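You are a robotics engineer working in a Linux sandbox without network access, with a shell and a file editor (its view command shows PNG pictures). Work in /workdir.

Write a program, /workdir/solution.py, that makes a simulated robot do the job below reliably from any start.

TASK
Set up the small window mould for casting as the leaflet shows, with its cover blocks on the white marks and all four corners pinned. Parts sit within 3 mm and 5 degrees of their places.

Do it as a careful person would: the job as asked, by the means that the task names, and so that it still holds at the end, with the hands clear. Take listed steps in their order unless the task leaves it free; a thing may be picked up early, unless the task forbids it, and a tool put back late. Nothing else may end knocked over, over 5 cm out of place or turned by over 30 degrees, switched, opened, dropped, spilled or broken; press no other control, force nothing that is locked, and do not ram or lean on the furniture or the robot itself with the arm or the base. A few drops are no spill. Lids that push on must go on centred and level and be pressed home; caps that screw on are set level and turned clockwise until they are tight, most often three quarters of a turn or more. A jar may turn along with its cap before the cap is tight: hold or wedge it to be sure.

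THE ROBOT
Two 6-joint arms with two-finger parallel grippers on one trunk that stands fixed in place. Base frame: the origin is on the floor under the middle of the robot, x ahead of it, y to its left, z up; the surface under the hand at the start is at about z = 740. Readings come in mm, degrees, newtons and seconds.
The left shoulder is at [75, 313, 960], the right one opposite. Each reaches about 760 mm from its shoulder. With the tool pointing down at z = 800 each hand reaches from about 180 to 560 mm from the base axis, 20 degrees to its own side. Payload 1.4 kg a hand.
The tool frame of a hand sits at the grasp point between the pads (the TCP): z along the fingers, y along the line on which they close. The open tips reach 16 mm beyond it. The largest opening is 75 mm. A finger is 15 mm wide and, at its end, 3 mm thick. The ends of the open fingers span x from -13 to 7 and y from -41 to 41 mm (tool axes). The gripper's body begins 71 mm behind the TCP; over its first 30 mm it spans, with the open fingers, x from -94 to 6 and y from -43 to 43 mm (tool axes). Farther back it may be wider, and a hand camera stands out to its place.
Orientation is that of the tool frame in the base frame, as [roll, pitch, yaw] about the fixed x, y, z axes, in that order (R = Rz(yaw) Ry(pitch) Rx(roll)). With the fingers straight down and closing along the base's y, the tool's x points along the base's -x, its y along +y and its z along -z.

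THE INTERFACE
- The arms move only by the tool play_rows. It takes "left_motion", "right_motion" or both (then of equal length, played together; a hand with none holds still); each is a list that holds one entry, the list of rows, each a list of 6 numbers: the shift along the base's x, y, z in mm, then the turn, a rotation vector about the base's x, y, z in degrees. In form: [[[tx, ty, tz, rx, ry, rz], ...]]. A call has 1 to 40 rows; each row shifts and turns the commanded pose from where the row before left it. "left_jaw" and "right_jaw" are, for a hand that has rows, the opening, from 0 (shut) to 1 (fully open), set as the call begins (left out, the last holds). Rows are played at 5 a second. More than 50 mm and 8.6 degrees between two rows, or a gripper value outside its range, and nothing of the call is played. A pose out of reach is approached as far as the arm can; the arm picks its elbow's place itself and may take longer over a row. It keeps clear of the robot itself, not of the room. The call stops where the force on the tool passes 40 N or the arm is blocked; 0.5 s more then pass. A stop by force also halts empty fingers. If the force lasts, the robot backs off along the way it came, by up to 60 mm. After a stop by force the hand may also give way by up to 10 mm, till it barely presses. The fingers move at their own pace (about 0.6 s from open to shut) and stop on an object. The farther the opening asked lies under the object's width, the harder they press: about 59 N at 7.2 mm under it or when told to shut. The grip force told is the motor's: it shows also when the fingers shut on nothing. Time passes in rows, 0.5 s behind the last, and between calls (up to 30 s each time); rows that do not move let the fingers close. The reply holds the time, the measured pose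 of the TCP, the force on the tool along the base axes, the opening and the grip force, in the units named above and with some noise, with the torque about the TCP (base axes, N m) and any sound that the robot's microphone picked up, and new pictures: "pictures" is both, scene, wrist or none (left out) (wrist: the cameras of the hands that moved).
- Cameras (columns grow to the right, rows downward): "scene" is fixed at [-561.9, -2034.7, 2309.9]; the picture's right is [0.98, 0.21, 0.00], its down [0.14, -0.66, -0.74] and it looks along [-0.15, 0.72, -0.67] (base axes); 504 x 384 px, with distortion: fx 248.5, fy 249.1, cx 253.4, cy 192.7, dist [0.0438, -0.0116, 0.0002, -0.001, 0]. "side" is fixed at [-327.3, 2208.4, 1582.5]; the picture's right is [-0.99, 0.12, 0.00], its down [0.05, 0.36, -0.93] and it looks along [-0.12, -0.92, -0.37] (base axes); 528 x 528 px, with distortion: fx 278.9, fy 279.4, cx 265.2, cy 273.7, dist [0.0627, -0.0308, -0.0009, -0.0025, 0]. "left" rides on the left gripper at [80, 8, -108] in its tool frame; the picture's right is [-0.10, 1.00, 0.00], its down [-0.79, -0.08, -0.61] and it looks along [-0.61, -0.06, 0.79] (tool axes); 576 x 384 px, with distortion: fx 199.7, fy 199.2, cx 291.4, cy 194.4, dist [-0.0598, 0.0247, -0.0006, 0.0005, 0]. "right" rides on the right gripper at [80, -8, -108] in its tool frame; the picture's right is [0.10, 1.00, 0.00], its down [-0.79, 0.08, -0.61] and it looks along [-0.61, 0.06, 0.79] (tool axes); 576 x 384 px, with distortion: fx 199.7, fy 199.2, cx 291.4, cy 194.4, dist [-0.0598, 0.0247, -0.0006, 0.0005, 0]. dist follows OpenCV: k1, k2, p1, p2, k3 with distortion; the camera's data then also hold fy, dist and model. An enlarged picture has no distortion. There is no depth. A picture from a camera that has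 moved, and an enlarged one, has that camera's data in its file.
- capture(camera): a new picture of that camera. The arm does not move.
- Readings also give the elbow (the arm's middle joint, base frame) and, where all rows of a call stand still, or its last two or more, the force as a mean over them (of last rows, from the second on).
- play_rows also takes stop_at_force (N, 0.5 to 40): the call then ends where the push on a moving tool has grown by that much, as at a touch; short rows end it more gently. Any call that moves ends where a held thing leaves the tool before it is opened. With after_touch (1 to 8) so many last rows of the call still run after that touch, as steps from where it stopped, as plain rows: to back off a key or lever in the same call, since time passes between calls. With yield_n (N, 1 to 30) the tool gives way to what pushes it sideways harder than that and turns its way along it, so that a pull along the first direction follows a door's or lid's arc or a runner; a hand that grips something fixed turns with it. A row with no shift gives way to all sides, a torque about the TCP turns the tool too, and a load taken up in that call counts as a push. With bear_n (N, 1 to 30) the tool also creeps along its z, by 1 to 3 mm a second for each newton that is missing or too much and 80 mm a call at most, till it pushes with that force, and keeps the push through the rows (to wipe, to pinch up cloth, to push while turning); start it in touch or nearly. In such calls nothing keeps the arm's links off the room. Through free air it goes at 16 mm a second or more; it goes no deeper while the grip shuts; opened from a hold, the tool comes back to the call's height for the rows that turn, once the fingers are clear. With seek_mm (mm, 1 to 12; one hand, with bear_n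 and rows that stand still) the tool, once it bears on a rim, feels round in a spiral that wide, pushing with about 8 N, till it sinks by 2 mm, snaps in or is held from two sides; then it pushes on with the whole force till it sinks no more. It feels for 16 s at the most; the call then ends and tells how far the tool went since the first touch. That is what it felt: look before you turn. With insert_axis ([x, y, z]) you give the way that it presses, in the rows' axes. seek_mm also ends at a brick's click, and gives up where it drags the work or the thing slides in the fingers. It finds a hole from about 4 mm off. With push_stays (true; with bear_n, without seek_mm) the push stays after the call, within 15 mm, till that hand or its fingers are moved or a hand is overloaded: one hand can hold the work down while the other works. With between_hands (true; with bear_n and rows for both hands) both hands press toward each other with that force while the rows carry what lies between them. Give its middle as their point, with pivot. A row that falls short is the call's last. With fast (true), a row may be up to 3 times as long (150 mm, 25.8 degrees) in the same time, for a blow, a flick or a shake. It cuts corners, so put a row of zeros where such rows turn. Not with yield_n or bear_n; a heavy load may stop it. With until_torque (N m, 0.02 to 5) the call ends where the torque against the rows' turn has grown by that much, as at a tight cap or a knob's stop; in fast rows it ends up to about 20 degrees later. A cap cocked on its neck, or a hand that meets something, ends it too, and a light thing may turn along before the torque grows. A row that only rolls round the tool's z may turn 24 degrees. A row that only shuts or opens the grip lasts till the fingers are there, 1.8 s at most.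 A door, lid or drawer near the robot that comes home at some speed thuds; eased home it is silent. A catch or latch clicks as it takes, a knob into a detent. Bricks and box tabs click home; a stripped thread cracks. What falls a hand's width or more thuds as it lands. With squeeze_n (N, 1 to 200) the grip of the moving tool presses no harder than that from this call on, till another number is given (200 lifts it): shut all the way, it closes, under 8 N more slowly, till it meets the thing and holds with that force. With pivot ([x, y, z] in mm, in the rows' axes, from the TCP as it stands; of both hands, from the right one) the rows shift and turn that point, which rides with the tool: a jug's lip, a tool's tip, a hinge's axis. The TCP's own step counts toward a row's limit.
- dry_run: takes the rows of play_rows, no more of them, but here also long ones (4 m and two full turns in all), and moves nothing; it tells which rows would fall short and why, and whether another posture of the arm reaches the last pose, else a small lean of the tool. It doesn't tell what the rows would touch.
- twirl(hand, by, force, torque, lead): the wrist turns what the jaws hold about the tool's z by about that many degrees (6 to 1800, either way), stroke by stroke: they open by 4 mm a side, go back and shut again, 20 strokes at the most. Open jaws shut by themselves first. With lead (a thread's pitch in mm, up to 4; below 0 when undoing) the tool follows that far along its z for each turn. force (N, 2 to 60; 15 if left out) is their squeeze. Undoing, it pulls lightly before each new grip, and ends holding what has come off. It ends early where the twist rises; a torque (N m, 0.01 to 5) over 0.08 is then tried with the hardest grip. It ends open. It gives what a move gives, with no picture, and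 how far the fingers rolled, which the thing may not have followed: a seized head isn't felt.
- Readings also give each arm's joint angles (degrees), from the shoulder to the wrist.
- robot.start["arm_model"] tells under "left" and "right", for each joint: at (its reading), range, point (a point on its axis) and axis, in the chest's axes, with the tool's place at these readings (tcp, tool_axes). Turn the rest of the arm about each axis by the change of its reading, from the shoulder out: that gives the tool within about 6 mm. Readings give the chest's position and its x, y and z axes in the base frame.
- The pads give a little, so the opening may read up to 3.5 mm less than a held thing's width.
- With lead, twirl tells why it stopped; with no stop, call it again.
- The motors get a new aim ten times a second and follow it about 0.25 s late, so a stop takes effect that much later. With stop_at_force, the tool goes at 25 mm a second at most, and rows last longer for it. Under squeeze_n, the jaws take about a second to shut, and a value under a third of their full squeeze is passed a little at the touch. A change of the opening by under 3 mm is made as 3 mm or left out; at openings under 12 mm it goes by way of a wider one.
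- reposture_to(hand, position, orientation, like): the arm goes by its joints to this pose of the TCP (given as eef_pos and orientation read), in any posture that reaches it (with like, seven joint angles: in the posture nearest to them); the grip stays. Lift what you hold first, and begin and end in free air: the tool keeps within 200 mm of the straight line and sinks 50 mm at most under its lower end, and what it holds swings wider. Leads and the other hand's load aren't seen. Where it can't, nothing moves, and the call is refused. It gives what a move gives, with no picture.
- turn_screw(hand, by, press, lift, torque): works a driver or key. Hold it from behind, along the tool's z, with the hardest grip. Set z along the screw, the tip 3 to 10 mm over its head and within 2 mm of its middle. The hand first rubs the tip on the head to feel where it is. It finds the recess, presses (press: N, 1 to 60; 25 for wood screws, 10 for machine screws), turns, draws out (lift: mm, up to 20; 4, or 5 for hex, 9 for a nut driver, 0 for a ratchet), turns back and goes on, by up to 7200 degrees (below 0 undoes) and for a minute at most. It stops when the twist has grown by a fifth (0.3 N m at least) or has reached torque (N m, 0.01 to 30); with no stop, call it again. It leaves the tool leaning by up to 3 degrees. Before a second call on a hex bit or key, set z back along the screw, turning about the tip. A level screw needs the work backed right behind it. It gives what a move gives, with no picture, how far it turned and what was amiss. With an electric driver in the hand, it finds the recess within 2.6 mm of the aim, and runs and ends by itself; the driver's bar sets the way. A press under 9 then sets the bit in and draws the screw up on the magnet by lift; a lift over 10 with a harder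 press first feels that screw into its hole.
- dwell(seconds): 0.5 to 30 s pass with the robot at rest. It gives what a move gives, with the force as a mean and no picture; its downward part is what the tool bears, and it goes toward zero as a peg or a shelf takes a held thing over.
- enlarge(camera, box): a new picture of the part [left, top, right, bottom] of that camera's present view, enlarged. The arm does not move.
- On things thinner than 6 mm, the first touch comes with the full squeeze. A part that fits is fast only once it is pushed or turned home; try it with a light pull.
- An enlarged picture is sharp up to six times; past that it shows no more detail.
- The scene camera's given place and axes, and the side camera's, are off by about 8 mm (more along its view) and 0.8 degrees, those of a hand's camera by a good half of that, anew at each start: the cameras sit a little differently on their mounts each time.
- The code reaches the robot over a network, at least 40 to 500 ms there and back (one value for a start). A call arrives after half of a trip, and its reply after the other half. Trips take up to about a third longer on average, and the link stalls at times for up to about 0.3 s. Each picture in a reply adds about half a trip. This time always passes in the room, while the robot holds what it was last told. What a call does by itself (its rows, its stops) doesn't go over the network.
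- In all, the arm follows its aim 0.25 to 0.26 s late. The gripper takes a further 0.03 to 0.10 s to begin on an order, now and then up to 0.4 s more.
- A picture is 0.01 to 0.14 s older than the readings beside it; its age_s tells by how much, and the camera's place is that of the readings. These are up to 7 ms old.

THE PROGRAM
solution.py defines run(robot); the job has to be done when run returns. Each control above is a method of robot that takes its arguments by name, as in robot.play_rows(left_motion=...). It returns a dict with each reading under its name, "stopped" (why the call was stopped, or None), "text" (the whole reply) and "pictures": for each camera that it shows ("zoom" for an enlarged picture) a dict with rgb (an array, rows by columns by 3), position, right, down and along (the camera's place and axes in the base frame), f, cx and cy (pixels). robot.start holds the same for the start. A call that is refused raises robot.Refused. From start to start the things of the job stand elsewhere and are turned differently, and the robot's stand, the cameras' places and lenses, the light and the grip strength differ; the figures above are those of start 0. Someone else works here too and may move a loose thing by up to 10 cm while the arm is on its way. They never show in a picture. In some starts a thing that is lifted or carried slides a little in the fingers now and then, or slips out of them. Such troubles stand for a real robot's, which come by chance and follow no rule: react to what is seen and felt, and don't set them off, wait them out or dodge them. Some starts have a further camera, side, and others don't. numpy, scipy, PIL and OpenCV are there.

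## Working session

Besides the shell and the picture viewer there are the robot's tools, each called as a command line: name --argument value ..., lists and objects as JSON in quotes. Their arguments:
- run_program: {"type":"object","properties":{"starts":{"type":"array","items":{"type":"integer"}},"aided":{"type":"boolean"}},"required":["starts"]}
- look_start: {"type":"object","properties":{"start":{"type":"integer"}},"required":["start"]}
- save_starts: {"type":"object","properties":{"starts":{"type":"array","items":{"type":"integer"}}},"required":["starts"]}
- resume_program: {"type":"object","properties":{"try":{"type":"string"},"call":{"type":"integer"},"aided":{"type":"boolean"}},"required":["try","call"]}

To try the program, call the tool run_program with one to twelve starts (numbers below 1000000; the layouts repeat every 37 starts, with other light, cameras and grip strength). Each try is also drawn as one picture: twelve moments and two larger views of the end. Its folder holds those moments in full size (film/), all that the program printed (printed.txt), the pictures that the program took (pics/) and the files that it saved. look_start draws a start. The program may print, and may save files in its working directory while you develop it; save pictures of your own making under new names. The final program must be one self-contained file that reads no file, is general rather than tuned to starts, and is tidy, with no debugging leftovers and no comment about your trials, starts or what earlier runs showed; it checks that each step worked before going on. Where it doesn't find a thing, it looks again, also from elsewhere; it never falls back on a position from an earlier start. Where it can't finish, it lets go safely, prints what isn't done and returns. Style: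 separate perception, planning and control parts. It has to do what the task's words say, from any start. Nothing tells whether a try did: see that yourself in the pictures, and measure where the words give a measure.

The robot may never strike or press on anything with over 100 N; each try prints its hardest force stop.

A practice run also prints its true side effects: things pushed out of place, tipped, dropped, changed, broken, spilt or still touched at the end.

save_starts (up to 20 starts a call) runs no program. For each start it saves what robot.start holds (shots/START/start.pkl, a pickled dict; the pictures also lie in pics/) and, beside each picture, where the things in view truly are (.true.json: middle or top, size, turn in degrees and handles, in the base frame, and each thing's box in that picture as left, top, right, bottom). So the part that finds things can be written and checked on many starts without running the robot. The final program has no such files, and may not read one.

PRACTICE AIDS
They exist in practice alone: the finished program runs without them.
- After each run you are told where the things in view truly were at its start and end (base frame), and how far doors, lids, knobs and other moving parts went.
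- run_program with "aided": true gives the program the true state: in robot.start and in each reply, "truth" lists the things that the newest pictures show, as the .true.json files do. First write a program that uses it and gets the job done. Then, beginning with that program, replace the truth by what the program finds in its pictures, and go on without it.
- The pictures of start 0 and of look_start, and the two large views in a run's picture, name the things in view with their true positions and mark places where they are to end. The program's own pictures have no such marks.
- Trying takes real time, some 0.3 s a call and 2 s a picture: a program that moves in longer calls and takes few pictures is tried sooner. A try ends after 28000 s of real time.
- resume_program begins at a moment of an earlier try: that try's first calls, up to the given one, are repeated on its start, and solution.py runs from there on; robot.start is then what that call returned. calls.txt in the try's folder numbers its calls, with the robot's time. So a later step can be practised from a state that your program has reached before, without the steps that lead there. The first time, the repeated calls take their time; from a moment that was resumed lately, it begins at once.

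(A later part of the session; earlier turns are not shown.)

```bash
cd /workdir; cat src/l_job.py
```

```text
# ============================================================================ the job: moving the parts

def is_slanting(tool):
    """Whether the hand's camera looks so flatly along the bench that it can't tell how far away a thing is."""
    return tool[2, 2] * 0.8 - tool[2, 0] * 0.6 > -0.4


def turn_towards(direction):
    return rot('z', np.degrees(np.arctan2(direction[1], direction[0])))


class Worker(Scout):
    """Carries out Moves, and measures by sight before, during and after each."""

    def __init__(self, robot):
        super().__init__(robot)
        self.move = None

    def inspect(self, hand, thing):
        """Looks closely at a thing; at both ends of a long one, to learn where it lies along its length and which way round."""
        self.take_turn(hand)
        cov = spread_of((3, 3, 0.3, 0.3, 0.3, 6 if thing.kind.small else 2))
        self.sight(self.look_at(hand, thing), thing, cov, None if thing.kind.small else rival_poses(thing, (0, -12, 12, -25, 25)))

    def widest_jaw(self, hand, thing, tool, width):
        """The widest useful opening with which the fingers come to and go from this pose."""
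        room, near = self.room(hand, thing), np.array([tool @ shift(z=-lead) for lead in (0, LEAD / 2, LEAD)])
        gaps = {jaw: room.gaps(near, hand_balls(jaw)).min() for jaw in width + JAW_PLAY + np.array([0, 4, 9])}
        return max(jaw for jaw, gap in gaps.items() if gap > min(gaps[width + JAW_PLAY], 5) - 0.5)

    def approach(self, move, ready):
        """Takes the hand to the pose `ready`, measures the thing from there and returns the tool's pose on it."""
        hand, thing = move.hand, move.thing
        self.go(hand, hand.joints(ready))
        hand.settle(ready, tries=1)
        shot = self.look(hand, thing.features if thing.kind.small else ())
        if thing.kind.small:
            cov = spread_of((0.8 if is_slanting(ready) else 3, 3, 0.3, 0.3, 0.3, 8), turn_towards(thing.centre - shot.camera[:3, 3]))
        else:
            cov = spread_of((1, 3, 0.3, 0.3, 0.3, 1), rot('z', yaw_of(thing.pose)))
        self.sight(shot, thing, cov)
        hand.believe(shot.camera)
        return thing.pose @ move.grasp.tool

    def pick(self, move):
        hand, thing, grasp = move.hand, move.thing, move.grasp
        jaw = self.widest_jaw(hand, thing, move.start @ grasp.tool, grasp.width)
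        hand.set_jaw(jaw)
        tool = self.approach(move, move.start @ grasp.tool @ shift(z=-LEAD))
        hand.settle(tool @ shift(z=-0.7 * LEAD), tolerance=1.5, tries=2)
        hand.glide(way(tool @ shift(z=-0.7 * LEAD), tool))
        rise = entry_of(thing) + HOVER
        if not hand.close_on(thing, grasp):
            self.let_go(hand, jaw)
            raise Missing(thing)
        if self.other(hand).held:
            return self.take_over(hand, tool)
        lift = np.array([tool] * 3 + list(way(tool, shift(z=rise) @ tool)))
        hand.glide(lift, hand.weight * np.maximum(1 - np.arange(1, len(lift) + 1) / 4, 0), rest=4)

    def take_over(self, hand, tool):
        """Shifts the weight of what both hands hold to this one, and takes the other away."""
        giver = self.other(hand)
        last, shares = giver.tool, np.linspace(0, hand.weight, 5)
        hand.glide(np.array([tool] * 5), shares[::-1], rest=3)
        giver.glide(np.array([last] * 5), shares, rest=3)
        self.let_go(giver, giver.opening + 2 * JAW_PLAY)
        self.park(giver)

    def sight_held(self, shot, hand, cov, starts=None):
        """Measures what the hand holds, which may have slid or turned between the pads. Returns None if that fails."""
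        thing = hand.held
        with contextlib.suppress(Missing):
            return self.sight(shot, thing, cov, starts, least=0.75)
        with contextlib.suppress(Missing):
            return self.sight(shot, thing, 2 * cov, slipped_poses(thing, hand.tool) if thing.kind.small else starts, least=0.58)

    def size_up(self, hand, slack):
        """Measures how the held thing sits in the fingers, with the other camera too if the hand's own is not enough.

        slack scales how far it may have slid.
        """
        thing, other = hand.held, self.other(hand)
        shot = self.look(hand, thing.features if thing.kind.small else ())
        if thing.kind.shape.endless:
            return
        A, camera_cov, shot.cov = adjoint(shift(*-thing.centre) @ shot.camera), shot.cov, np.zeros((6, 6))
        prior = slack ** 2 * spread_of((1.3, 0.6, 1.6, 1, 2, 1) if thing.kind.small else (4, 1, 3, 1.5, 4, 1.5), hand.tool[:3, :3])
        own = self.sight_held(shot, hand, prior)
        cov = (prior if own is None else own) + A @ camera_cov @ A.T
        if doubt(cov) > 0.9 + 0.5 * thing.kind.small or slack > 1.5 or norm(step(hand.tool @ hand.grip, thing.pose)) > 6:
            hand.grip = inv(hand.tool) @ thing.pose
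            shot, cov = self.look_at(other, thing, cov, (300, 430), 70), 1.5 * cov + spread_of([0.5 * slack] * 6)
            others = self.sight_held(shot, hand, cov, rival_poses(thing, (0, -8, 8), turned=False))
            self.park(other)
            if others is None and own is None:
                raise Trouble(f'a {thing.kind.name} sits wrongly in the fingers')
        hand.grip = inv(hand.tool) @ thing.pose

    def arrive(self, hand, pose):
        self.go(hand, hand.joints(pose))
        if norm(hand.settle(pose, tolerance=1.5, tries=2)[:3]) > 16:
            hand.adrift = True
            raise Trouble(f'something holds up the {hand.side} hand')

    def lookout(self, hand, hover):
        """A tool pose, if possible `hover` itself, from which nothing hides a small held thing from the hand's camera."""
        back, kind = -hover[:3, 2], hand.held.kind
        poses = np.array([hover] + [moved(hover, unit(heading) * length) for length in (20, 40, 65) for heading in (Z, Z + back, back)])
        free = (slack(hand.joints(poses)) > 3) & (self.room(hand).gaps(poses, self.balls(hand)) > 8)
        for pose in [hover, *poses[free]] if kind.small else ():
            eye, points = carry(pose, hand.model.seat[:3, 3]), carry(pose @ hand.grip, kind.outline)
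            if not any(t.kind.shape.hides(carry(inv(t.pose), eye), carry(inv(t.pose), points), 3).any()
                       for t in self.things if t is not hand.held):
                return pose
        return hover

    def tools_for(self, hand, poses):
        """The tool poses that take the held thing through these poses, ending higher if the fingers would touch down first."""
        tools, room, balls = poses @ inv(hand.grip), self.room(hand), hand_balls(hand.opening)
        for rise in np.arange(0, 15 if hand.held.kind is PIN else 5):
            ends = np.array([tools[0], shift(z=rise) @ tools[-1]])
            if room.gaps(ends, balls).min() > -0.5 and slack(hand.joints(ends)).min() > 0.5:
                return np.array([*tools[:-1], ends[1]])
        raise Trouble(f'a {hand.held.kind.name} has slid too far in the fingers')

    def put(self, move):
        """Sets the held thing down. A part that has to be pressed home is let go only once it is seated."""
        hand, thing, kind = move.hand, move.thing, move.thing.kind
        poses, press = way_in(move, self.things), kind.press if move.goal is not None else min(kind.press, 1)
        for attempt in range(4):
            hover = lookout = poses[0] @ inv(hand.grip)
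            if move.goal is not None:
                lookout = self.lookout(hand, hover)
                self.arrive(hand, lookout)
                self.size_up(hand, 1 + 0.6 * attempt)
            tools = poses @ inv(hand.grip) if move.goal is None else self.tools_for(hand, poses)
            if move.goal is None or lookout is not hover:
                self.arrive(hand, tools[0])
                self.look(hand)
            hand.settle(tools[0], tries=3)
            seated = self.thread(hand, tools[-1], poses[-1]) if kind is PIN and move.goal is not None else self.lower(hand, tools, press)
            if seated or move.goal is None or (attempt and not press):
                break
            hand.glide(way(hand.tool, tools[0]), rest=4)
        else:
            raise Trouble(f'a {kind.name} does not go into its place')
        thing.pose = poses[-1]
        self.let_go(hand, self.widest_jaw(hand, thing, tools[-1], move.grasp.width))

    def thread(self, hand, last, seated):
        """Dips the point of a held pin lightly into its hole and, if it went in, presses it on to the tool pose `last`.

        Tells whether the pin is then about as deep as its pose `seated`.
        """
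        above, dipped = (shift(z=PIN.entry + height) @ seated @ inv(hand.grip) for height in (5, -12))
        hand.settle(above, tolerance=0.8, tries=3)
        hand.glide(way(above, dipped, pace=1.5), rest=7)
        if hand.tool[2, 3] > dipped[2, 3] + 7:
            return False
        home = any(self.lower(hand, np.array([hand.tool, last]), press) for press in (PIN.press, 2.5 * PIN.press))
        return home or hand.tool[2, 3] < last[2, 3] + 7

    def lower(self, hand, tools, press):
        """Takes the held thing down through the tool poses. Tells whether it got there."""
        if not press:
            hand.glide(way(*tools[:-1], shift(z=1) @ tools[-1]), rest=3)
            bias = hand.bias
            seated = hand.settle(shift(z=1) @ tools[-1], tries=4)[2] > -2.5
            hand.bias = hand.bias if seated else bias
            return seated
        hand.glide(way(*tools, pace=2), rest=6)
        hand.glide(np.array([tools[-1]] * 6), np.linspace(0, hand.weight + press, 6))
        seated = hand.tools(hand.q, hand.weight + press)[2, 3] < tools[-1][2, 3] + 2.5
        hand.glide(np.array([tools[-1]] * 4), np.linspace(hand.weight + press, hand.weight * seated, 4), rest=3)
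        return seated

    def let_go(self, hand, jaw):
        hand.held = None
        hand.set_jaw(jaw)
        poses = way(hand.tool, hand.tool @ shift(z=-LEAD), pace=3.5)
        hand.glide(poses, rest=4, dither=np.linspace(0.3, 1.2, len(poses)))

    def check(self, hand, thing, rise, close_by=False):
        """Measures a thing where it should rest; it may stand higher by about `rise`."""
        cov = spread_of((2.5, 2.5, rise, 0.7, 0.7, 5) if thing.kind.small else (2.5, 2.5, rise, rise / 2, rise / 2, 0.7))
        if thing.kind.small and close_by:
            with contextlib.suppress(Missing):
                cov = self.sight(self.look(hand, thing.features), thing, cov, least=0.7)
        for _ in range(2):
            if doubt(cov) > 0.9:
                cov = self.sight(self.look_at(hand, thing, cov), thing, cov, least=0.6 if thing.kind.small else 0.45)

    def carry_out(self, move):
        thing = move.thing
        self.take_turn(move.hand)
        thing.pose, thing.goal, self.move = move.start, None, move
        self.pick(move)
        if move.onward:
            self.go(move.hand, move.hand.joints(move.end @ inv(move.hand.grip)))
            move.hand.settle(move.end @ inv(move.hand.grip), tolerance=1.5, tries=3)
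            self.size_up(move.hand, 1)
            move = move.onward
            self.pick(move._replace(start=thing.pose))
            self.move = move._replace(start=move.end)
        self.put(move)
        if move.grasp.rough and thing.kind.small:
            self.identify(thing)
        else:
            self.check(move.hand, thing, 1.5 if move.entry and not thing.kind.shape.endless else 0.3, close_by=True)


class Job(Worker):
    """Builds up the mould in the leaflet's order, and sets right what goes wrong on the way."""

    MOST_SETBACKS = 18

    def __init__(self, robot):
        super().__init__(robot)
        self.planner, self.lost, self.doubtful = Planner(self), [], []
        self.setbacks = collections.Counter()

    def due_kind(self):
        return next((kind for kind in STEPS if self.open_goals(kind)), None)

    def lose(self, thing):
        if thing in self.things and not any(hand.held is thing for hand in self.hands):
            self.things.remove(thing)
            self.lost.append(thing)
            self.phantoms.append(thing)

    def doubt_around(self, place, reach):
        """Notes the loosely seated parts that something at this place may have shifted."""
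        self.doubtful += [t for t in self.things if t.goal is not None and not t.kind.press and t not in self.doubtful
                          and norm(carry(t.pose, t.kind.outline)[:, :2] - place[:2], axis=1).min() < reach]

    def judge(self, thing, goal, strict):
        """Books the thing as in its place if it is near enough, else as bound for it."""
        distance, angle = thing.misfit(goal)
        good = distance < (2.0 if strict else 2.7) and angle < (3.0 if strict else 4.2)
        if thing.kind is PIN:
            good = distance < 5 and angle < 8 and thing.pose[2, 3] < goal[2, 3] + (2.5 if strict else 3.5)
        thing.goal, thing.bound_for = goal if good else None, goal
        return good

    def back_off(self, hand):
        """Takes a hand that was stopped a little way into the open, and takes up its position anew."""
        balls, tool, room = self.balls(hand), hand.tool, self.room(hand)
        ways = [way(tool, shift(*25 * heading) @ tool) for heading in (Z, -tool[:3, 2], unit(Z + X), unit(Z - X), unit(Z + Y), unit(Z - Y), X)]
        ways = [poses for poses in ways if slack(hand.joints(poses)).min() > 0.5]
        if ways:
            hand.glide(max(ways, key=lambda poses: room.gaps(poses, balls, cap=10).sum()), rest=3)
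        hand.resync()

    def free_hands(self):
        """Brings both hands, empty, into free air. What a hand still holds is set down, best where it came from."""
        for hand in self.hands:
            if hand.held and not hand.still_holds():
                thing, hand.held = hand.held, None
                self.lose(thing)
                self.doubt_around(thing.centre, thing.kind.radius + 60)
            if hand.adrift:
                self.doubt_around(hand.tool[:3, 3], 60)
                self.back_off(hand)
        for hand in sorted((hand for hand in self.hands if hand.held), key=lambda hand: hand is self.move.hand):
            if self.other(hand).held:
                self.let_go(hand, hand.opening + 2 * JAW_PLAY)
                continue
            self.take_turn(hand)
            origin, self.move = self.move.start, self.move._replace(start=None)
            move = self.planner.retreat(hand, self.move.grasp.width, origin)
            if move is None:
                raise Trouble(f'there is no place for the {hand.held.kind.name} in the {hand.side} hand')
            self.put(move)
            self.identify(move.thing)

    def book_finds(self):
        """Books the loose parts of the due kind that turn out to be in an open place."""
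        kind = self.due_kind()
        for thing in (thing for thing in self.all_of(kind) if thing.goal is None):
            goal = min(self.open_goals(kind), key=lambda goal: thing.misfit(goal)[0])
            if thing.misfit(goal)[0] < 5 and thing.bound_for is None:
                self.judge(thing, goal, strict=True)

    def review(self):
        """Looks for what is lost, and again at what may have shifted."""
        while self.lost:
            self.search_near(self.lost.pop())
            self.book_finds()
        while self.doubtful:
            thing = self.doubtful.pop()
            if thing.goal is not None and thing in self.things:
                hand = self.nearest_hands(thing.centre)[0]
                self.take_turn(hand)
                self.check(hand, thing, 0.3)
                self.judge(thing, thing.goal, strict=False)

    def advance(self, kind):
        """Makes one move towards filling the goals of this kind."""
        loose = [thing for thing in self.all_of(kind) if thing.goal is None]
        if not loose:
            self.setbacks[kind] += 3
            if not self.recover(self.survey({}, True), kind):
                self.phantoms.clear()
            return self.book_finds()
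        move = self.planner.next_move(kind)
        if move and (not move.thing.kind.small or is_slanting(move.start @ move.grasp.tool)):
            self.inspect(move.hand, move.thing)
            move = self.planner.next_move(kind, move.thing)
        if move is None:
            self.setbacks[kind] += 2
            for thing in loose:
                self.lose(thing)
            raise Trouble(f'no {kind.name} can be taken to its place')
        self.carry_out(move)
        if move.goal is not None and not self.judge(move.thing, move.goal, strict=self.setbacks[kind] < 2):
            raise Trouble(f'a {kind.name} is off its place')
        if move.thing.kind is ROD:
            self.doubt_around(move.thing.centre, 100)

    def work(self):
        """Goes on until all is done or one step has had too many setbacks."""
        for _ in range(120):
            try:
                self.free_hands()
                self.review()
                self.move = None
                if self.due_kind() is None:
                    return
                self.advance(self.due_kind())
            except Trouble as trouble:
                print(trouble)
                self.setbacks[self.due_kind()] += 1
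                if isinstance(trouble, Missing):
                    self.lose(trouble.thing)
                if self.move:
                    self.planner.shunned.append(self.move)
            if self.setbacks[self.due_kind()] > self.MOST_SETBACKS:
                return

    def leave(self):
        """Lets go of what is still held, as low as it can be put, and takes the hands clear."""
        with contextlib.suppress(Trouble):
            self.free_hands()
        for hand in self.hands:
            with contextlib.suppress(Trouble):
                if hand.held:
                    self.lower(hand, np.array([hand.tool, shift(z=TABLE - carry(hand.held.pose, hand.held.kind.outline)[:, 2].min()) @ hand.tool]), 1)
                    self.let_go(hand, hand.opening + 2 * JAW_PLAY)
        for hand in self.hands:
            with contextlib.suppress(Trouble):
                self.park(hand)


def finish(job):
    job.work()
    job.leave()
    for kind in STEPS:
        if job.open_goals(kind):
            print(f'Not done: {len(job.open_goals(kind))} of {len(kind.goals)} x {kind.name}')


def run(robot):
    job = Job(robot)
    try:
        job.start_up()
    except Trouble as trouble:
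        print(f'Not done: nothing is set up, as {trouble}')
        job.leave()
    else:
        finish(job)
```

```bash
cd /workdir; cat src/i_plan.py src/h_room.py
```

```text
# ============================================================================ planning: grasps and moves

Move = collections.namedtuple('Move', 'risk hand thing grasp start end entry goal onward', defaults=[None])
Move.__doc__ = """A hand takes a thing from pose start to pose end, which it first meets at the height `entry`.

If there is an onward Move, the end is in the air and the other hand takes over there.
"""
Stand = collections.namedtuple('Stand', 'pose entry goal risks symmetry')
Stand.__doc__ = """A pose in which a thing is or could be, and for each hand and grasp its risk and the symmetry to use."""

LEAD = 35.0         # the empty hand comes and goes this far along its fingers
HOVER = 12.0        # a held thing is measured this high above where it first meets the mould
MOVE_RISK = 3.0     # what any move counts, on the scale of the risks below
TIP_CORNERS = np.array([(6, 0, 15.5, 1), (-6.5, 0, 15.5, 1)])
HAND_CORNERS = np.array([(x, y, z, 1) for x, wide, z in ((-94, 43, -68), (102, 10, -113)) for y in (wide, -wide)])


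def clears(kind, grasp):
    """Whether the open hand stays clear of the thing itself."""
    balls = hand_balls(grasp.width + JAW_PLAY)
    return (kind.shape.distance(carry(grasp.tool, balls[:, :3])) - balls[:, 3]).min() > 2


@functools.cache
def usable_grasps(kind):
    return [grasp for grasp in kind.grasps if clears(kind, grasp)]


def tip_heights(tools, widths):
    """The height of the lowest corner of the open fingertips."""
    return (tools[..., 2, :] @ TIP_CORNERS.T).min(-1) - np.abs(tools[..., 2, 1]) * (widths / 2 + 2.5)


def tool_risks(hand, room, kg, tools, widths, rise, slop=0.0):
    """The risk of bringing the hand to each tool pose, opened for the width, and lifting a load from there.

    A fingertip may just brush the table, and other things by `slop` mm.
    Without a room, this is a quick and hopeful estimate from the arm's reach.
    """
    lowest = np.minimum(tip_heights(tools, widths) + 2, (tools[:, 2] @ HAND_CORNERS.T).min(1)) - TABLE
    index, risks = np.flatnonzero((tools[:, 2, 2] < -0.35) & (lowest > 1)), np.full(len(tools), np.inf)
    tools, widths, tight = tools[index], widths[index], np.exp(-lowest[index] / 1.8)
    spare = slack(backward(hand.side, inv(hand.model.stand) @ tools) - hand.model.x[6:12]) + 1
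    for poses in (tools, tools @ shift(z=-LEAD), moved(tools, rise * Z)) if room else ():
        for width in np.unique(widths):
            some = np.flatnonzero((spare > 1.5) & (tight < 0.65) & (widths == width))
            if len(some):
                qs = hand.model.joints(poses[some])
                sag = gravity_torques(qs, [(5, kg, FLANGE[:3, 3])]) / hand.STIFFNESS
                spare[some] = np.minimum.reduce([spare[some], slack(qs), slack(qs - sag) + 1])
                balls = hand_balls(width + JAW_PLAY)
                gaps = room.gaps(poses[some], balls, cap=12, floor=False) + slop
                tight[some] += np.exp(-np.maximum(np.minimum(gaps, body_gaps(hand.side, qs - sag, balls, 12)), 0) / 1.8)
    risk = 4 * tight + 3 * np.exp(-np.maximum(spare, 0) / 3) + 1 + tools[:, 2, 2]
    risks[index] = np.where((spare > 1.5) & (tight < 0.65), risk, np.inf)
    return risks


def nips(thing, hand, room, slop, count=20):
    """The best rough grasps of a small thing where it lies: askew, with tilted jaws, or by its near edge."""
    kind, grasps, tools = thing.kind, [], []
    corners, middle = carry(thing.pose, kind.painted.corners), carry(thing.pose, kind.middle)
    heading = np.degrees(np.arctan2(*(middle - hand.model.shoulder_place)[1::-1]))
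    for yaw, lean, spin, short in itertools.product((0, 9, -9, 20, -20, 40, -40, 65, -65, 90, -90), (0, 20, 38, 48, 53, 56, 58, 60, 62),
                                                    (0, 15, -15, 30, -30, 42, -42, 55, -55), (0, 3, 6)):
        R = tool_turn(heading + yaw, lean) @ rot('z', spin)
        across = (corners - middle) @ R[:, 1]
        width = 2 * round(np.ptp(across) / 2)
        tool = frame(R, middle + R[:, 1] * (across.min() + across.max()) / 2) @ shift(0.5, 0, -12.5 - short)
        raised = max(corners[:, 2].min() - tip_heights(tool, width), 0)
        tools.append(shift(z=raised) @ tool)
        grasps.append(Grasp(inv(thing.pose) @ tools[-1], width, True, 3.5 + width / 10 + short / 2.5 + raised / 2 + 3 * abs(R[2, 1])))
    risks = tool_risks(hand, room, kind.kg, np.array(tools), np.array([grasp.width for grasp in grasps]), HOVER, slop)
    order = np.argsort(risks + [grasp.cost for grasp in grasps])[:np.isfinite(risks).sum()]
    return list(itertools.islice((grasps[i] for i in order if clears(kind, grasps[i])), count))


def free_places(kind, rest, room, is_bare, rng, count):
    """Random poses in which a thing could be set down to rest so, on the bench or on the mould's plate."""
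    size = 40 * count
    places = np.c_[rng.uniform((-130 if kind.small else -190, -520), (370, 520), (size, 2)), np.zeros(size)]
    yaws = np.where(rng.uniform(size=size) < 0.5, rng.uniform(0, 360, size), 90 * rng.integers(4, size=size))
    rest = shift(*-carry(rest, kind.centre)[:2]) @ rest
    poses = np.array([flat(*place, yaw) @ rest for place, yaw in zip(places, yaws)])
    feet = (poses[:, :2, :3] @ kind.outline.T + poses[:, :2, 3:]).transpose(0, 2, 1)
    on_plate = (np.abs(feet) < PLATE - 4).all((1, 2))
    poses[~on_plate, 2, 3] += TABLE
    free = room.gaps(moved(poses, 12 * Z), held_balls(kind, IDENTITY), cap=13) > 11.5
    return poses[free & (on_plate | (is_bare(feet).mean(1) > 0.8))][:count]


def entry_of(thing):
    """How far a thing has to rise to come clear of what it rests in."""
    if is_standing_pin(thing):
        return PIN.entry
    in_mould = any(norm(thing.centre - carry(goal, thing.kind.centre)) < 20 for goal in thing.kind.goals)
    return thing.kind.entry if in_mould else 6.0


def obstacle_over(thing, others, lowest):
    """One of the others that the thing would meet on rising straight up, from `lowest` mm above its pose on."""
    for rise, other in itertools.product(np.arange(lowest, entry_of(thing) + HOVER, 6), others):
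        if other is not thing and other.centre[2] > thing.centre[2] + lowest - 25 * (lowest == 0):
            least = 5 if lowest == 0 and other.goal is None else 0.5
            if distances_between(Thing(thing.kind, shift(z=rise) @ thing.pose), other).min() < least:
                return other
    return None


class Transport:
    """The ways in which the hands could take one thing from where it is to other Stands.

    Grasps like those of the shunned Moves count as riskier.
    """

    def __init__(self, scout, thing, shunned=(), slop=0, nipping=False, grasps=None):
        self.scout, self.thing, self.hands, self.slop = scout, thing, scout.hands, slop
        self.rooms = [scout.room(hand, thing, PARKED) for hand in self.hands]
        self.grasps = grasps or usable_grasps(thing.kind) + [
            grasp for hand, room in zip(self.hands, self.rooms) if nipping for grasp in nips(thing, hand, room, slop)]
        self.tools, self.widths, self.rough, costs = (np.array(column) for column in zip(*self.grasps))
        self.costs = np.tile(MOVE_RISK + costs, (2, 1))
        for move in (move for move in shunned if move.thing.kind is thing.kind):
            alike = norm(self.tools[:, :3, :3] - move.grasp.tool[:3, :3], axis=(1, 2)) < 0.3
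            self.costs[self.hands.index(move.hand)] += 0.3 + 1.2 * alike
        self.start = self.stand(thing.pose, entry_of(thing))

    @property
    def awkwardness(self):
        """The least risk of picking the thing up."""
        return (self.start.risks + self.costs).min() - MOVE_RISK

    def stand(self, pose, entry, goal=None, chosen=True, rooms=None):
        kind = self.thing.kind
        tools = pose @ kind.symmetries[:, None] @ self.tools
        risks = np.full((2, *tools.shape[:2]), np.inf)
        chosen = np.broadcast_to(chosen & ~(self.rough & (goal is not None)), self.costs.shape)
        for row, some, hand, room in zip(risks, chosen, self.hands, rooms or self.rooms):
            found = tool_risks(hand, room, kind.kg, tools[:, some].reshape(-1, 4, 4), np.tile(self.widths[some], len(tools)),
                               entry + HOVER, self.slop * (pose is self.thing.pose))
            row[:, some] = found.reshape(len(tools), -1)
        return Stand(pose, entry, goal, risks.min(1), risks.argmin(1))

    def move(self, start, end):
        """The least risky Move from Stand to Stand."""
        risks = start.risks + end.risks + self.costs
        h, g = np.unravel_index(np.argmin(risks), risks.shape)
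        poses = (stand.pose @ self.thing.kind.symmetries[stand.symmetry[h, g]] for stand in (start, end))
        return Move(risks[h, g], self.hands[h], self.thing, self.grasps[g], *poses, end.entry, end.goal)

    def by_way_of(self, spots, start, end, chosen, direct):
        """The first Move on the safest way from Stand to Stand, on which the thing may be set down at spots and taken anew.

        Spots are rated hopefully until they come to lie on the best way. Returns None if there is no way.
        """
        stands = [self.stand(*spot, chosen=chosen, rooms=(None, None)) for spot in spots] + [end]
        risks = np.array([stand.risks for stand in stands])
        toll = np.array([norm(pose[:2, 3]) / 400 + (entry == 0) for pose, entry in spots])
        unchecked, last = np.r_[np.ones(len(spots), bool), False], len(spots)
        for count in range(200 if spots else 0):
            left = np.r_[np.full(last, np.inf), 0]
            for _ in range(4):
                onward = (risks + left[:, None, None]).min(0) + self.costs
                left[:-1] = (risks[:-1] + onward).min((1, 2)) + toll + unchecked[:-1] * count / 8
            totals = (start.risks + self.costs + risks).min((1, 2)) + left
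            chain = [np.argmin(totals if direct else totals[:-1])]
            if not np.isfinite(totals[chain[0]]):
                return None
            while chain[-1] != last:
                chain.append(np.argmin((risks[chain[-1]] + self.costs + risks).min((1, 2)) + left))
            if not unchecked[chain].any():
                return self.move(start, stands[chain[0]])._replace(risk=totals[chain[0]])
            for k in (k for k in chain if unchecked[k]):
                stands[k] = self.stand(*spots[k], chosen=chosen)
                risks[k], unchecked[k] = stands[k].risks, False
        return None

    def roundabout(self, start, goal, direct=True, aside=False):
        """The first Move on a way to the goal that leads over other places, or None. `aside` keeps these off the plate."""
        kind, scout, end = self.thing.kind, self.scout, self.stand(goal, self.thing.kind.entry, goal)
        if np.isinf(start.risks.min() + end.risks.min()):
            return None
        spots = [(other, kind.entry) for other in scout.open_goals(kind) if other is not goal and kind.shape.endless and not aside]
        for rests, chosen in ((kind.rests[:1], np.isfinite(start.risks) | np.isfinite(end.risks)), (kind.rests, True)):
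            for rest in rests:
                places = free_places(kind, rest, self.rooms[0], scout.is_bare, scout.rng, 500 // len(rests))
                spots += [(pose, 0.0) for pose in places if not aside or (np.abs(pose[:2, 3]) > PLATE).any()]
            move = self.by_way_of(spots, start, end, chosen, direct and not aside)
            if move:
                return move
        return None

    def handover(self, goal):
        """A Move in which one hand lifts and turns a toppled thing, for the other to take it and stand it up; or None."""
        rng, kind, offers = self.scout.rng, self.thing.kind, []
        for place, yaw, roll in rng.uniform(((-90, -90, 140), (0, 0, 0), (20, 20, 20)), ((120, 90, 220), (360,) * 3, (70,) * 3), (600, 3, 3)):
            pose = frame(rot('z', yaw[0]) @ rot('x', roll[0]), place)
            air = self.stand(pose, 0.0, rooms=(None, None))
            giving, taking = (self.start.risks + air.risks + self.costs).min(1), (air.risks + self.costs)[:, ~self.rough].min(1)
            offers += [(giving[h] + taking[1 - h], h, pose) for h in (0, 1)]
        for risk, h, pose in sorted(offers, key=lambda offer: offer[0])[:12]:
            giver, gives = self.hands[h], (np.arange(2) == h)[:, None]
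            lift = self.move(self.start, self.stand(pose, 0.0, chosen=gives))
            if np.isfinite(lift.risk):
                beside = self.scout.room(self.hands[1 - h], self.thing, giver.model.joints(lift.end @ lift.grasp.tool))
                air = self.stand(pose, 0.0, chosen=~gives & ~self.rough, rooms=(beside, beside))
                onward = self.roundabout(air, goal, direct=False)
                if onward:
                    return lift._replace(onward=onward)
        return None


class Planner:
    """Chooses the next Move in the room that a Scout keeps."""

    def __init__(self, scout):
        self.scout, self.shunned = scout, []

    def next_move(self, kind, only=None):
        """A Move towards filling the goals of a kind, or None. What is in the way is taken away first.

        Only if nothing else helps may the fingers brush what lies beside the thing.
        """
        goals, loose = self.scout.open_goals(kind), [t for t in self.scout.all_of(kind) if t.goal is None]
        others = [t for t in self.scout.things if t.kind in STEPS and (t.goal is None or STEPS.index(t.kind) > STEPS.index(kind))]
        blocking = [t for t in (obstacle_over(Thing(kind, goal), others, 0) for goal in goals) if t]
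        uncovered = [t for t in loose if obstacle_over(t, others, 3) is None]
        due = [t for t in loose if t is only] or blocking or [t for t in loose if any(t.bound_for is goal for goal in goals)]
        thing = (due or uncovered or loose)[0]
        for _ in range(3):
            cover = obstacle_over(thing, others, 3)
            thing, due = (cover, [cover]) if cover else (thing, due)
        free = [goal for goal in goals if obstacle_over(Thing(kind, goal), [t for t in others if t is not thing], 0) is None]
        for slop in (0, 3, 7):
            if thing.kind is not kind or not free:
                move = self.detour(thing, thing.kind.goals[0] if thing.goal is None else thing.goal, slop, aside=True)
            else:
                move = (due and self.towards([thing], [goal for goal in free if goal is thing.bound_for], slop)
                        or due and self.towards([thing], free, slop) or self.towards(uncovered, free, slop))
            if move:
                return move
        return None

    def towards(self, things, goals, slop):
        """The next Move that one of the things makes towards one of the goals: the hardest goal first, if all can be filled."""
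        easy, options = 2 * MOVE_RISK + 2, []
        for thing in things if goals else ():
            ways = Transport(self.scout, thing, self.shunned, slop)
            options.append([(ways.move(ways.start, ways.stand(goal, thing.kind.entry, goal)), ways.awkwardness) for goal in goals])
        direct = [min(column, key=lambda option: (min(option[0].risk, easy), option[1]))[0] for column in zip(*options)]
        for move in sorted(direct, key=lambda move: move.risk * (1 if len(things) < len(goals) else -1)):
            best = move if move.risk <= easy else self.detour(move.thing, move.goal, slop)
            if best:
                move.thing.bound_for = move.goal
                return best
        return None

    def detour(self, thing, goal, slop, aside=False):
        """The first Move on any way to the goal, or None."""
        ways = Transport(self.scout, thing, self.shunned, slop)
        if thing.kind.small and not is_standing_pin(thing) and ways.awkwardness > 6:
            ways = Transport(self.scout, thing, self.shunned, slop, nipping=True)
        toppled = thing.kind in (LONG_WALL, SHORT_WALL) and lean_of(thing.pose) > 20
        return ways.roundabout(ways.start, goal, aside=aside) or (ways.handover(goal) if toppled else None)

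    def retreat(self, hand, width, origin):
        """A Move that rids the hand of what it holds, best at the pose `origin` if that is given; or None."""
        scout, thing, kind = self.scout, hand.held, hand.held.kind
        ways = Transport(scout, thing, grasps=[Grasp(inv(hand.grip), width, True, 0)])
        spots = [] if origin is None else [(-3, origin, entry_of(Thing(kind, origin)))]
        for rest in kind.lies:
            spots += [(0, pose, 0.0) for pose in free_places(kind, rest, ways.rooms[0], scout.is_bare, scout.rng, 150)]
        h, moves = scout.hands.index(hand), []
        chosen = (np.arange(2) == h)[:, None]
        hopes = [toll + ways.stand(pose, entry, None, chosen, (None, None)).risks.min() + norm(pose[:3, 3] - thing.centre) / 300
                 for toll, pose, entry in spots]
        for i in np.argsort(hopes)[:30]:
            _, pose, entry = spots[i]
            end = ways.stand(pose, entry, None, chosen)
            pose = pose @ kind.symmetries[end.symmetry[h, 0]]
            moves.append(Move(hopes[i] + end.risks.min(), hand, thing, ways.grasps[0], thing.pose, pose, entry, None))
        return min((move for move in moves if np.isfinite(move.risk)), key=lambda move: move.risk, default=None)


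def drift(thing, point):
    """How far, sideways, a part in the mould has a point of it from where its goal would have it."""
    return (carry(thing.pose @ inv(thing.goal), point) - point) * (1, 1, 0)


def way_in(move, things):
    """The poses through which a held thing goes down into its place, from the one at which it is measured.

    Long walls lean on their dowels from inside, which leaves the most room between them. A short wall
    has a millimetre to spare, so it dips one end in first and feels along to the long wall with it.
    """
    kind, end = move.thing.kind, move.end
    walls = {k: [t for t in things if t.kind is k and t.goal is not None] for k in (LONG_WALL, SHORT_WALL)}
    top = shift(z=move.entry + HOVER)
    if move.goal is None:
        return np.array([top @ end, end])
    if kind is LONG_WALL:
        return np.array([top @ end, shift(z=6) @ end, end @ shift(y=1.2)])
    if kind is SHORT_WALL:
        end = shift(*np.mean([drift(wall, end[:3, 3]) for wall in walls[LONG_WALL]], axis=0)) @ end
        dips = [(-3, 65, 3), (-3, 50, 3), (1.5, 50, 3), (2.5, 50, 3), (2, 44, 0.5), (0, 38, 0), (0, 0, 0)]
        return np.array([end @ frame(rot('y', tilt), (x, 0, z)) for x, z, tilt in dips])
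    if kind is PIN:
        wall = min(walls[SHORT_WALL], key=lambda wall: norm(wall.centre - end[:3, 3]))
        end = shift(*drift(wall, end[:3, 3])) @ end
    return np.array([top @ end, end])

# ============================================================================ planning: free space and routes

@functools.lru_cache(64)
def hand_balls(opening):
    """Spheres (x, y, z, radius) that fill the hand, in the tool's frame."""
    rows = ((13.5, 1.7, -5.5), (10.5, 2, -8), (6.5, 2.4, -10.5), (2, 2.8, -15), (-3, 3.2, -19), (-9, 4, -23), (-17, 5.3, -32),
            (-27, 8, -40), (-41, 11.5, -56), (-57, 14, -78))
    finger = [(x, r, z, r) for z, r, far in rows for x in np.linspace(far, 6.5 - r, 4 if z > 5 else 5)]
    finger += [(x, y, 15.5, 0) for x in (6, -6.5) for y in (0, 2.5)] + [(-84, y, -52, 10) for y in (5, 18)]
    finger = np.array(finger) + (0, opening / 2, 0, 0)
    body = [(x, y, -86, 19) for x in (-79, -56, -32, -9) for y in (-34, -11, 11, 34)]
    body += [(x, y, z, 9) for x in (-90, 2) for y in (-43, 43) for z in (-75, -97)]
    body += [(-44, 0, -125, 36), (-44, 0, -166, 45), (60, 0, -126, 14), (25, 0, -126, 14)]
    body += [(89, y, -124, 17) for y in (-16, 0, 16)]
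    return np.vstack([finger, finger * (1, -1, 1, 1), body])


def held_balls(kind, grip):
    return np.c_[carry(grip, kind.outline), np.zeros(len(kind.outline))]


def arm_boxes(model, q):
    """An arm's upper arm, forearm and hand as (pose, boxes)."""
    links = link_frames(q)
    return [(model.stand @ sided(model.side, links[1]), np.array([[(-55, -55, 0), (55, 55, 264)]])),
            (model.stand @ sided(model.side, links[2]), np.array([[(-115, -60, -60), (60, 60, 315)]])),
            (model.tool(q), np.array([[(-115, -75, -230), (127, 75, -58)], [(-95, -32, -58), (10, 32, -22)], [(-38, -16, -22), (10, 16, 18)]]))]


class Room:
    """Obstacles, as posed boxes over a level floor."""

    ROOMY = 34.0

    def __init__(self, posed_boxes, floor=TABLE):
        self.floor, self.boxes = floor, []
        for pose, boxes in posed_boxes:
            for low, high in boxes:
                corners = carry(pose, box(*np.c_[low, high].ravel()))
                self.boxes.append((inv(pose @ shift(*(low + high) / 2)), (high - low) / 2, corners.min(0), corners.max(0)))

    def gaps(self, poses, balls, cap=ROOMY, floor=True):
        """For each pose, how far the spheres that ride on it stay from all obstacles, up to cap."""
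        centres = (poses[:, :3, :3] @ balls[:, :3].T + poses[:, :3, 3:]).transpose(1, 0, 2).reshape(3, -1).astype(np.float32)
        radii = np.tile(balls[:, 3], len(poses)).astype(np.float32)
        gap = np.minimum(centres[2] - radii - (self.floor if floor else -np.inf), cap)
        lows, highs = centres - (radii + cap), centres + (radii + cap)
        least, most = lows.min(1), highs.max(1)
        for back, half, low, high in self.boxes:
            if (least < high).all() and (most > low).all():
                near = np.flatnonzero((lows[2] < high[2]) & (highs[0] > low[0]) & (lows[0] < high[0])
                                      & (highs[1] > low[1]) & (lows[1] < high[1]))
                outside = np.abs(carry(back, centres[:, near].T)) - half
                distance = norm(np.maximum(outside, 0), axis=1) + np.minimum(outside.max(1, initial=-99), 0)
                gap[near] = np.minimum(gap[near], distance - radii[near])
        return gap.reshape(len(poses), -1).min(1)


BODY = Room([(np.eye(4), TRUNK.boxes)])


def body_gaps(side, qs, balls, cap=Room.ROOMY):
    """How far the hand is from where its controller, which goes by the readings, halts it before the trunk."""
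    poses, gaps = forward(side, qs), np.full(len(qs), float(cap))
    near = poses[:, 0, 3] < 350
    if near.any():
        gaps[near] = BODY.gaps(poses[near], balls, cap + 8) - 8
    return gaps


def moved(poses, by):
    poses = np.array(poses)
    poses[..., :3, 3] += by
    return poses


def stride(poses, qs):
    """The size of the steps between neighbouring poses: mm, with turns counted in."""
    chord = norm(np.diff(poses[:, :3, :3], axis=0), axis=(1, 2)) / np.sqrt(8)
    return np.max([norm(np.diff(poses[:, :3, 3], axis=0), axis=1), 10 * np.degrees(np.arcsin(np.minimum(chord, 1))),
                   5 * np.abs(np.diff(qs, axis=0)).max(1)], axis=0)


def plan_route(hand, room, balls, goal, rng, least=4.0):
    """Joint readings from where the hand is to the goal readings, with the gap at each, or None.

    A lazily checked roadmap of poses around both ends and between them. Narrow stretches cost more,
    and so do, as the search goes on, the legs that are still unchecked.
    """
    ends = np.array([hand.q, goal])
    A, B = hand.tools(ends)

    def gaps_at(qs):
        return np.minimum(room.gaps(hand.tools(qs), balls), body_gaps(hand.side, qs, balls))

    least = min(least, gaps_at(ends).min() - 0.7)
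    for spread in (1.0, 2.5):
        vias = [moved(T, heading * length) for T in (A, B) for length in (35, 75, 130)
                for heading in (Z, X, -T[:3, 2], unit(X + Z), unit(X + Y + Z), unit(X - Y + Z))]
        vias += [moved(T, rng.normal(size=3) * (25, 25, 10)) for T in (A, B) for _ in range(int(8 * (spread - 1)))]
        for share in rng.uniform(size=int(16 * spread ** 2)):
            via = moved(stepped(A, step(A, B) * share), rng.normal(size=3) * (45, 45, 0) * spread)
            vias.append(moved(via, (0, 0, max(rng.uniform(90, 130 + 70 * spread) - via[2, 3], 0))))
        nodes = hand.joints(np.array(vias))
        nodes = nodes[slack(nodes) > 2]
        nodes = np.vstack([ends, nodes[gaps_at(nodes) > least] if len(nodes) else nodes])
        places = hand.tools(nodes)[:, :3, 3]
        lengths = 15 + np.maximum(norm(places[:, None] - places, axis=2), 5 * np.abs(nodes[:, None] - nodes).max(2))
        costs, checked = np.full(lengths.shape, np.nan), {}
        for count in range(250):
            guess = np.where(np.isnan(costs), lengths * (1 + count / 10 + (count / 50) ** 3), costs)
            total, before = dijkstra(np.where(np.isfinite(guess), guess, 0), indices=1, return_predecessors=True)
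            if not np.isfinite(total[0]):
                break
            chain = [0]
            while chain[-1] != 1:
                chain.append(before[chain[-1]])
            legs = list(zip(chain, chain[1:]))
            fresh = [leg for leg in legs if leg not in checked]
            if not fresh:
                return tuple(np.concatenate([checked[leg][k] for leg in legs]) for k in (0, 1))
            i, j = fresh[-(count % 2)]
            qs = np.linspace(nodes[i], nodes[j], int(lengths[i, j] / 7) + 2)
            gaps = gaps_at(qs)
            checked[i, j], checked[j, i] = (qs, gaps), (qs[::-1], gaps[::-1])
            tight = np.mean(10 * (1 - gaps / Room.ROOMY) ** 2 + 70 * np.exp(-np.maximum(gaps, 0) / 5))
            costs[i, j] = costs[j, i] = lengths[i, j] * (1 + tight) if gaps.min() > least else np.inf
    return None


# ============================================================================ planning: where to look from

DOWN = np.diag([-1.0, 1.0, -1.0])


def tool_turn(yaw, lean, roll=0.0):
    """Fingers down, leaning forward by `lean` and sideways by `roll`, heading `yaw`."""
    return rot('z', yaw) @ rot('y', -lean) @ rot('x', roll) @ DOWN


def viewpoints(hand, room, targets, distances, rng, count=600, least=20.0):
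    """Random, reachable and free tool poses whose camera has one of the targets in front of the fingers."""
    shoulder, poses = hand.model.shoulder_place, []
    for target in targets[rng.integers(len(targets), size=count)]:
        heading = np.degrees(np.arctan2(*(target - shoulder)[1::-1]))
        R = tool_turn(heading + rng.uniform(-80, 80), rng.uniform(-35, 45), rng.normal() * 14)
        gaze = unit(np.array([rng.normal() * 0.25, rng.uniform(-0.6, -0.25), 1]))
        poses.append(frame(R, target - R @ carry(hand.model.seat, gaze * rng.uniform(*distances))))
    poses = np.array(poses)
    poses = poses[slack(hand.joints(poses)) > 7]
    if len(poses):
        poses = poses[room.gaps(poses, hand_balls(40), cap=least + 1) > least]
    return poses[body_gaps(hand.side, hand.joints(poses), hand_balls(40), 9) > 8] if len(poses) else poses
```

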